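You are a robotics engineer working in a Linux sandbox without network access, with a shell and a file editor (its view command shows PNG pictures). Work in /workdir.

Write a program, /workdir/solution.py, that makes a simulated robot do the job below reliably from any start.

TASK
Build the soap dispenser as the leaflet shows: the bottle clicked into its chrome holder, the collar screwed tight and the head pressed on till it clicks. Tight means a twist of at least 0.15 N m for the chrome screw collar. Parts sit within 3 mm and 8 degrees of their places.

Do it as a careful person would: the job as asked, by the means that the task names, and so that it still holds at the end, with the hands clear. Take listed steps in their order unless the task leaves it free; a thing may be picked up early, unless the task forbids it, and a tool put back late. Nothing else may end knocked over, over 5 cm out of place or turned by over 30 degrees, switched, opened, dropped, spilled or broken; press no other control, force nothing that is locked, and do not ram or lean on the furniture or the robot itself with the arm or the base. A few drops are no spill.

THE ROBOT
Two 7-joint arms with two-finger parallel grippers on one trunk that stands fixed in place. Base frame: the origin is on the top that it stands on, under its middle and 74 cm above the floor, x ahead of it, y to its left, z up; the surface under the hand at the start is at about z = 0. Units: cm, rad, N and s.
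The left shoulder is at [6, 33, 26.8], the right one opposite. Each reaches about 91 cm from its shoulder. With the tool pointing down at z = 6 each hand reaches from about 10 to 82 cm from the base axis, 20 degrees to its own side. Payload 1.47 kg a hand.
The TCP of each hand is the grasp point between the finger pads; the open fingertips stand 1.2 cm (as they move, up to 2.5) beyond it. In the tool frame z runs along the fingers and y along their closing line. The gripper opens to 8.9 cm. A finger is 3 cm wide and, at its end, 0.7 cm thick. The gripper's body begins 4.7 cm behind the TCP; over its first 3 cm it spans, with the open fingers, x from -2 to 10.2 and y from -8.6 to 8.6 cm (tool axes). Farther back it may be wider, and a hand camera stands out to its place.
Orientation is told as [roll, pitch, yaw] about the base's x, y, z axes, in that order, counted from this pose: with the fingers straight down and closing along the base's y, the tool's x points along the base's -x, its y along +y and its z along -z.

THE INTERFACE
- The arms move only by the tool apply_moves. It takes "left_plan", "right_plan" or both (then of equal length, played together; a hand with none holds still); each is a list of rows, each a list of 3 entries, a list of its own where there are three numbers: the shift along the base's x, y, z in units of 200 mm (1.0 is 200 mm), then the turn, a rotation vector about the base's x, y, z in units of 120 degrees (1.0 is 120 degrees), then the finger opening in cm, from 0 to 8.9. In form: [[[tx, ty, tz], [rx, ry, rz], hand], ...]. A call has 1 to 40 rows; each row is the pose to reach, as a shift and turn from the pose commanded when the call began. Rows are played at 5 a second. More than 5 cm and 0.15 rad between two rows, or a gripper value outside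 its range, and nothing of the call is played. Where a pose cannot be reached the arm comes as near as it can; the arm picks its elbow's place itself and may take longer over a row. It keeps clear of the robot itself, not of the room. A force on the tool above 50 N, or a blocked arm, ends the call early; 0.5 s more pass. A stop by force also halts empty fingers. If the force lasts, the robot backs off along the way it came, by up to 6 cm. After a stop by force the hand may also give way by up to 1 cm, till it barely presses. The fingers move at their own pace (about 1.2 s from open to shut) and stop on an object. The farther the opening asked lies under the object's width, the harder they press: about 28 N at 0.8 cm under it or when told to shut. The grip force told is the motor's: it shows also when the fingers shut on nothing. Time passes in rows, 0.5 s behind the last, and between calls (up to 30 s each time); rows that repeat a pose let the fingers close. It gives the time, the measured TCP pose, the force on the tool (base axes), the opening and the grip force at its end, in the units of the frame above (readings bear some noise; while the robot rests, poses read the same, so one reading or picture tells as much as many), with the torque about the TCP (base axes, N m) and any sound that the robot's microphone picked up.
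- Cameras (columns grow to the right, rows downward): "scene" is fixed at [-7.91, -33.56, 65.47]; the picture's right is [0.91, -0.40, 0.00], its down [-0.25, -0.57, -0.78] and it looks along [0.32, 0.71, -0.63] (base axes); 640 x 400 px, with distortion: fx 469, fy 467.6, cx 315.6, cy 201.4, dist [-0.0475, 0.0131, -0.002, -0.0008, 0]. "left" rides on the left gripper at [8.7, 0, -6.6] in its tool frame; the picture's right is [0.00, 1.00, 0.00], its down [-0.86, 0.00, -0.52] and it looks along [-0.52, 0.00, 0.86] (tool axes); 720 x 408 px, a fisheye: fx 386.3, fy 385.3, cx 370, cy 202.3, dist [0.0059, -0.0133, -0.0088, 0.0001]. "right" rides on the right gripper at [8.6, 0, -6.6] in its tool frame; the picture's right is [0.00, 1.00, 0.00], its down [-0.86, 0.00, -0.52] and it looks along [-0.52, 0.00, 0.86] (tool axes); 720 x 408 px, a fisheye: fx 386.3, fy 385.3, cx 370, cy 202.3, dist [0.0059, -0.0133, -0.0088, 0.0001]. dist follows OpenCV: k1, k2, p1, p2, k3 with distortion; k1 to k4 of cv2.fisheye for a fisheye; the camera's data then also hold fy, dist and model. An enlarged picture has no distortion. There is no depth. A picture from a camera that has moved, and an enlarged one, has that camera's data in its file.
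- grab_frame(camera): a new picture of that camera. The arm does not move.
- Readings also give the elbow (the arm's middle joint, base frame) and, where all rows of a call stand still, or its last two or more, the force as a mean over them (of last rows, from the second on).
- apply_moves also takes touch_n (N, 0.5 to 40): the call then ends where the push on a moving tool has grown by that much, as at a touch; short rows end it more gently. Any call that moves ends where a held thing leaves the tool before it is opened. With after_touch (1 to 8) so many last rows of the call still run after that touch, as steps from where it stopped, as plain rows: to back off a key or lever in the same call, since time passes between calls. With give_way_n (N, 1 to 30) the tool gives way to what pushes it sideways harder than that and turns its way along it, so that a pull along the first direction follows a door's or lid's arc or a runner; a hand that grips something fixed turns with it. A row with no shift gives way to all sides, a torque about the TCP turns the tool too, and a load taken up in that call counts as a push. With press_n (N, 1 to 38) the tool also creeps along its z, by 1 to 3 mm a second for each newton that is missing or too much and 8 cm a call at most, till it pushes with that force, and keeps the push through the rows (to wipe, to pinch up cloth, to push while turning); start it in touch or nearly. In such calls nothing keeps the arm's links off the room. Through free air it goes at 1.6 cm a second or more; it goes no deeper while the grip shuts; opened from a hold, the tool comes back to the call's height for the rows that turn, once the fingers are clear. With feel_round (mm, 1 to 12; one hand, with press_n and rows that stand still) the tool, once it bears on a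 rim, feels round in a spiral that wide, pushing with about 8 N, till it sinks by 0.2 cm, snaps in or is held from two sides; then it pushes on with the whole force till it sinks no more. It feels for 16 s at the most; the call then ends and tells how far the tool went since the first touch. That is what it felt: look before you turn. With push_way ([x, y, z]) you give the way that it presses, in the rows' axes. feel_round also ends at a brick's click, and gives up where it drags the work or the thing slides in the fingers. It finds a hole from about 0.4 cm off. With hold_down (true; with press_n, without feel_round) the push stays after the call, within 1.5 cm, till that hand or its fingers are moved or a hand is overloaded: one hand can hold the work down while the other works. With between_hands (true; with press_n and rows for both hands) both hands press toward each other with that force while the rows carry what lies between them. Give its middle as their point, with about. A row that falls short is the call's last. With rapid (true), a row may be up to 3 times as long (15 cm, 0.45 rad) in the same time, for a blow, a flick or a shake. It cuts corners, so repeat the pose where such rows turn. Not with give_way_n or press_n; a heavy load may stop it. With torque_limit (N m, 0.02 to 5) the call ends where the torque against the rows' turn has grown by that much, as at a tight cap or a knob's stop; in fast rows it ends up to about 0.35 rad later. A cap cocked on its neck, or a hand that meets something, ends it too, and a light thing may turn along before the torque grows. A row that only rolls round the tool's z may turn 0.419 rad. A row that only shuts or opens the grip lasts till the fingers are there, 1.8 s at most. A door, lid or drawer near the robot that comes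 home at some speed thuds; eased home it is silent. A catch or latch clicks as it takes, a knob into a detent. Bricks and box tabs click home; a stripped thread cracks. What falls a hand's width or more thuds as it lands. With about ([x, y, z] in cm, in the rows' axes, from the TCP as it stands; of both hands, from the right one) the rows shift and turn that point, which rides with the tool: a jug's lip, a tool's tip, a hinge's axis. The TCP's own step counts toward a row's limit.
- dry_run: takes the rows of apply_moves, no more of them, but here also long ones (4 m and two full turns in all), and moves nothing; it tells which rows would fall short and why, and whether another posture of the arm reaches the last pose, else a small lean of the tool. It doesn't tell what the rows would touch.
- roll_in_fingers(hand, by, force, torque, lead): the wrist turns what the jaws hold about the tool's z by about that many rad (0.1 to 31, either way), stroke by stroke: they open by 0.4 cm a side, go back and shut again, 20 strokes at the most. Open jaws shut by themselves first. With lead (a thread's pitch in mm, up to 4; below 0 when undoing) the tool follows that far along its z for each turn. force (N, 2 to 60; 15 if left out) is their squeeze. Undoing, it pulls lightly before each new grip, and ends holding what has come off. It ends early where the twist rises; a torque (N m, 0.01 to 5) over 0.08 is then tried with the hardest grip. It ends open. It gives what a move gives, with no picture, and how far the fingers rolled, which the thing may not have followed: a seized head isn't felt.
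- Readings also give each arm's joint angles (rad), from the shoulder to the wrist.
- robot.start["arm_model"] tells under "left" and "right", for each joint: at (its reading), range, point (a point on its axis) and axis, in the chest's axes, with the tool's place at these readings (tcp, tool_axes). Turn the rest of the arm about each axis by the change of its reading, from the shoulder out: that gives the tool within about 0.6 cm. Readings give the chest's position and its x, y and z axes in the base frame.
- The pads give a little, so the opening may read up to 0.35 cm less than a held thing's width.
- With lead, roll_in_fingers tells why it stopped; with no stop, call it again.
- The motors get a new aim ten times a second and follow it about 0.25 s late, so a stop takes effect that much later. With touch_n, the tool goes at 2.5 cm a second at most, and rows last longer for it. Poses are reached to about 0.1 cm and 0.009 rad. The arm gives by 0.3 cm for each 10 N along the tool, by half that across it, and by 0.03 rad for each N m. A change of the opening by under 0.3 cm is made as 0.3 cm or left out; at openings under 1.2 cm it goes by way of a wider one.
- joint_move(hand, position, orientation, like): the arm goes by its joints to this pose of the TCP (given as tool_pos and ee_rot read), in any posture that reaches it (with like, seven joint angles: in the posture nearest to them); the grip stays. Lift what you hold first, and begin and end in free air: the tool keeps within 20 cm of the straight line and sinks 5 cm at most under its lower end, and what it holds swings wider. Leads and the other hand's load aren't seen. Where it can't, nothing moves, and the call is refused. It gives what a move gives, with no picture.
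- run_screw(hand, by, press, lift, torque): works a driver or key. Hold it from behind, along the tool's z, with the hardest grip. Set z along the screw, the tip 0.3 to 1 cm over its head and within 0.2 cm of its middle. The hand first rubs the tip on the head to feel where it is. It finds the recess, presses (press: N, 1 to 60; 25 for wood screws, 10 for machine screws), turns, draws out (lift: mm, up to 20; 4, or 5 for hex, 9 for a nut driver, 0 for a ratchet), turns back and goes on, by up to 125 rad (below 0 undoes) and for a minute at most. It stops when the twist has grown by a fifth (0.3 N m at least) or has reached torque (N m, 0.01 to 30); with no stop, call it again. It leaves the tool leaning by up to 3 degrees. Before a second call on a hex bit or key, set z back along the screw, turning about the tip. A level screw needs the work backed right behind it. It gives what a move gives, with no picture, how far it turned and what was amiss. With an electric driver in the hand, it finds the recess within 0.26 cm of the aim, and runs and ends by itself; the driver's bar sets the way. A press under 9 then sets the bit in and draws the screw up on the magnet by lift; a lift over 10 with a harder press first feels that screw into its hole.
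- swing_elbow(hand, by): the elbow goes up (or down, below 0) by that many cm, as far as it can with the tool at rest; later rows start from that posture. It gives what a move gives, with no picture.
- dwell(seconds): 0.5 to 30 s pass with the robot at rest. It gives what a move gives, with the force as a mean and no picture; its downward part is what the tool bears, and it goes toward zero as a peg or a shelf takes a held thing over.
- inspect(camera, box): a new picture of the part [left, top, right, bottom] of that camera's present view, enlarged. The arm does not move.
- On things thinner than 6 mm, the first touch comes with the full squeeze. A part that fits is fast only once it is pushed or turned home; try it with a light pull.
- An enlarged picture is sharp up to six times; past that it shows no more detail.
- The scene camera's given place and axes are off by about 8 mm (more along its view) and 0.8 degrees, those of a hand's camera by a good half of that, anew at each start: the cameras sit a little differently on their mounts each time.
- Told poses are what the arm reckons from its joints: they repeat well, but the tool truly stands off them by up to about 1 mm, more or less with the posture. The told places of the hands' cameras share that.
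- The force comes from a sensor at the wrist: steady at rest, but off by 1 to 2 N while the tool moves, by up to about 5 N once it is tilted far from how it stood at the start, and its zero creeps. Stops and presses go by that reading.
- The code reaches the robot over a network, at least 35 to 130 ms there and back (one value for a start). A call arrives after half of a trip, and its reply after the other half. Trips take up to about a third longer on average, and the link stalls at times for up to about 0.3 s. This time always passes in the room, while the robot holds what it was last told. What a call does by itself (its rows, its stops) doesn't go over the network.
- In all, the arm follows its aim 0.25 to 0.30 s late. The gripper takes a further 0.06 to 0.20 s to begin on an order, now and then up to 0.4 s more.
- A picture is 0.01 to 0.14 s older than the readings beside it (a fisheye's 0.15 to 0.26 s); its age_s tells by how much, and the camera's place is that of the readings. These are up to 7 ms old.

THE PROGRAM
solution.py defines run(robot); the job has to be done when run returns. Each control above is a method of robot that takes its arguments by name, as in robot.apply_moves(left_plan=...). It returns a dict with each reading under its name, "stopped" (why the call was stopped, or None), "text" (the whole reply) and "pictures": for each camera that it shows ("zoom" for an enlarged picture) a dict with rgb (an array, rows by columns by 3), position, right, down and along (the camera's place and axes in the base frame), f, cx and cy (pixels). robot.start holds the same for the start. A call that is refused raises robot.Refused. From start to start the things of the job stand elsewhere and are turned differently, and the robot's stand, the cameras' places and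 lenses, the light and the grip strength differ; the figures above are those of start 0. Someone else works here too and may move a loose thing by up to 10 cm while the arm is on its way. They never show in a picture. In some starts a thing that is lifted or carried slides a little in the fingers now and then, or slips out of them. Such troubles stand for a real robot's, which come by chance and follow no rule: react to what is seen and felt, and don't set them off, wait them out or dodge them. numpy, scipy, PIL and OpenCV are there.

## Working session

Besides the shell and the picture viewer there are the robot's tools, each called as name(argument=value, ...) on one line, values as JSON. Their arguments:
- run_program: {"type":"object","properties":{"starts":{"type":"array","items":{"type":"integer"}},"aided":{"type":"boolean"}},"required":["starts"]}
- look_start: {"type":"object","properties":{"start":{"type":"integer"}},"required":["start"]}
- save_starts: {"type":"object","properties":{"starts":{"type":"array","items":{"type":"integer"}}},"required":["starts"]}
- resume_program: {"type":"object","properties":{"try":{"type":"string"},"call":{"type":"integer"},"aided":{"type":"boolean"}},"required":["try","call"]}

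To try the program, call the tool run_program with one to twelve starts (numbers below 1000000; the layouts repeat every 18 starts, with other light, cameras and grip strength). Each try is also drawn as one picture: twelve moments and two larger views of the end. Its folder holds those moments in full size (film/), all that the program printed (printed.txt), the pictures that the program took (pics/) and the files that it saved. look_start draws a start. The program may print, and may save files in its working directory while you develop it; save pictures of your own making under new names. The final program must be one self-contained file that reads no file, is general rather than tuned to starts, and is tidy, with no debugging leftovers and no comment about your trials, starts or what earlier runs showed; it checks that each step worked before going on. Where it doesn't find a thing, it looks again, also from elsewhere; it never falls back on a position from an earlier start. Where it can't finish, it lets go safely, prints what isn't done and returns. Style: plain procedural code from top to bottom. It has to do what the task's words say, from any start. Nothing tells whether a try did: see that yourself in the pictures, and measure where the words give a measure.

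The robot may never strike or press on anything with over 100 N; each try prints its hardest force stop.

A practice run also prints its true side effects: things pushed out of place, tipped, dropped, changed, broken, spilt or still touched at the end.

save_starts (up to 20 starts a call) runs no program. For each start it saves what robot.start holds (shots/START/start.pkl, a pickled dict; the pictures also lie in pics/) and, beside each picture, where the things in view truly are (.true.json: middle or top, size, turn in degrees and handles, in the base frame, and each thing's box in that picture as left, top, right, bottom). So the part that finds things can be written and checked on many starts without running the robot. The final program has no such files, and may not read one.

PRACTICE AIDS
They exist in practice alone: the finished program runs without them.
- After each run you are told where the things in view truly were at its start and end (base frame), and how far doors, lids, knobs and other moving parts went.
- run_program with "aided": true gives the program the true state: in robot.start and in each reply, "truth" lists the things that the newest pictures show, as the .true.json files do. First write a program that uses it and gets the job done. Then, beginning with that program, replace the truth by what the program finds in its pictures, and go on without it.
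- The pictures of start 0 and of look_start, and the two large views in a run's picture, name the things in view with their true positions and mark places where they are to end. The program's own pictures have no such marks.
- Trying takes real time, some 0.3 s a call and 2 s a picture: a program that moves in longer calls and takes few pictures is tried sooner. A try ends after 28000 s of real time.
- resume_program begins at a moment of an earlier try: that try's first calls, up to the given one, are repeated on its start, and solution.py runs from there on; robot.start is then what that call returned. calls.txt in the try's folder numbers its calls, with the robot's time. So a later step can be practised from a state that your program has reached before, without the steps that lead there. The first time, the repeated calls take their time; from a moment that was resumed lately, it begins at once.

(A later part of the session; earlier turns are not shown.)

View /workdir/pics/bore155.png

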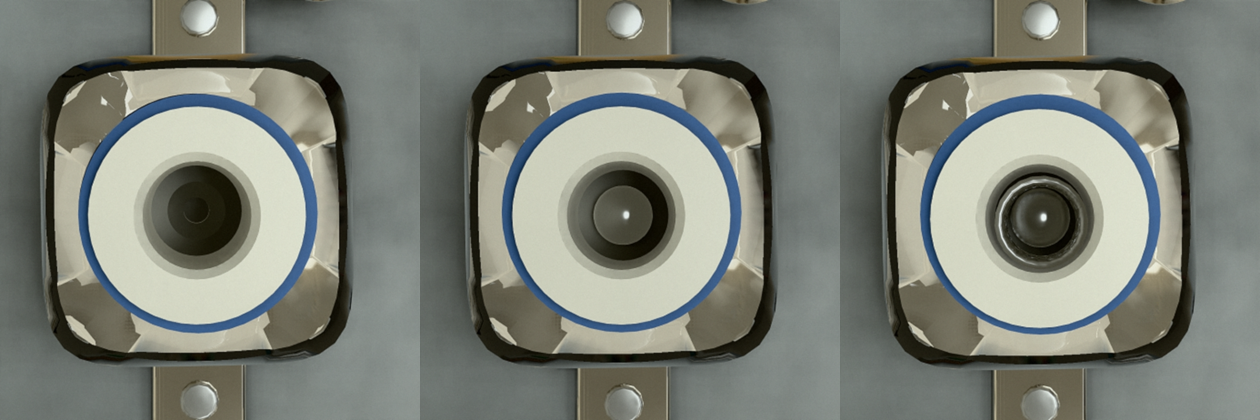

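View /workdir/pics/ends056.png

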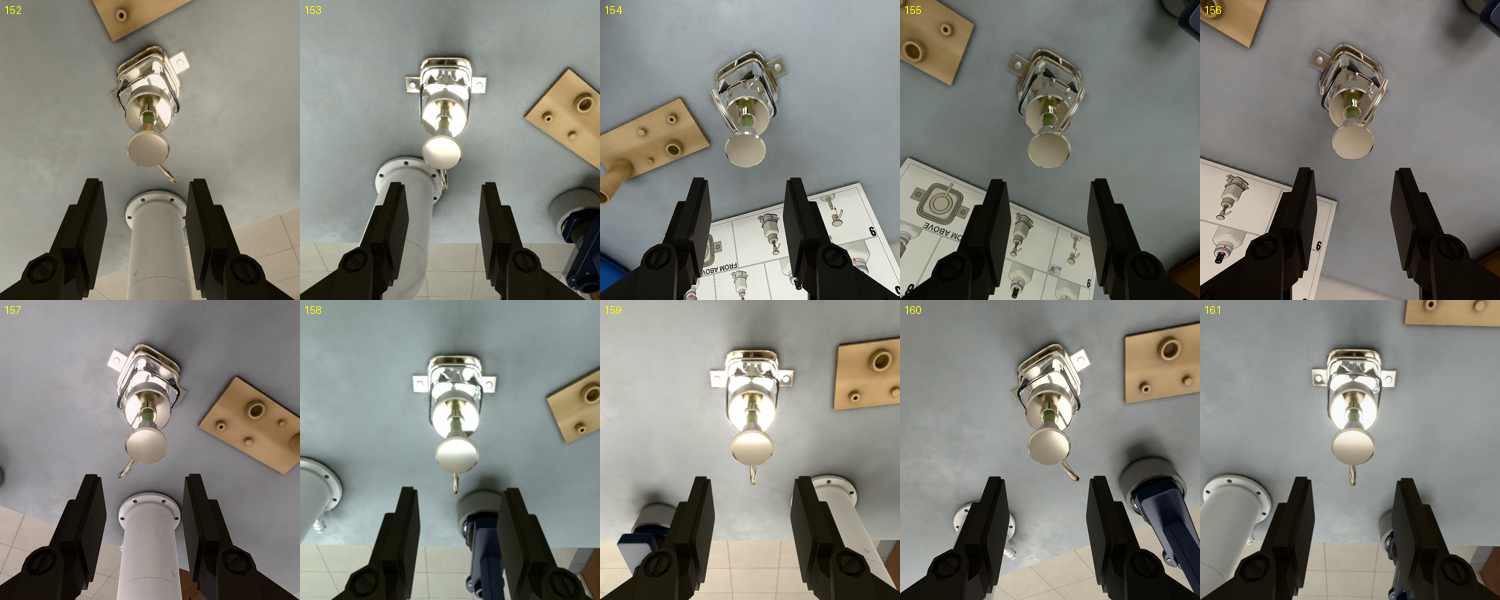

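```bash
cd /workdir && for s in 152 153 154 155 156 157 158 159 160 161; do cmp solution.py runs/056_start$s/solution.py && echo -n "same "; done; echo; grep -nE "\bopen\(|pickle|truth|np\.load|imread|time\.sleep" solution.py; grep -n "print(" solution.py; cp solution.py dev/solution_final.py; for d in runs/046_* runs/050_* runs/052_*; do t=$(tail -n1 $d/printed.txt); [ "$t" = "The dispenser is built." ] || { echo "== $d"; cut -c1-150 $d/printed.txt | uniq -c | head -8; }; done
```

```text
same same same same same same same same same same 
2202:        print("Mishap:", trouble)
2215:    print("Not done: " + ", ".join(PARTS[len(built):]) if len(built) < len(PARTS) else "The dispenser is built.")
== runs/046_start113
      1 Mishap: the bottle is not on the dispenser
      1 Mishap: the bottle is not where it was seen
      1 Mishap: the bottle is not on the dispenser
      2 Mishap: the bottle is not where it was seen
      1 Mishap: the bottle is not on the dispenser
      2 Mishap: the bottle is not where it was seen
      1 Mishap: the bottle is not on the dispenser
      1 Mishap: the bottle is not where it was seen
== runs/050_start138
      1 Mishap: the head is not on the dispenser
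      9 Mishap: no hand can get at the head
      1 Not done: head
== runs/052_start151
      1 Mishap: the spring has slipped out of the fingers
      9 Mishap: no hand can get at the spring
      1 Not done: spring, piston, collar, head
```

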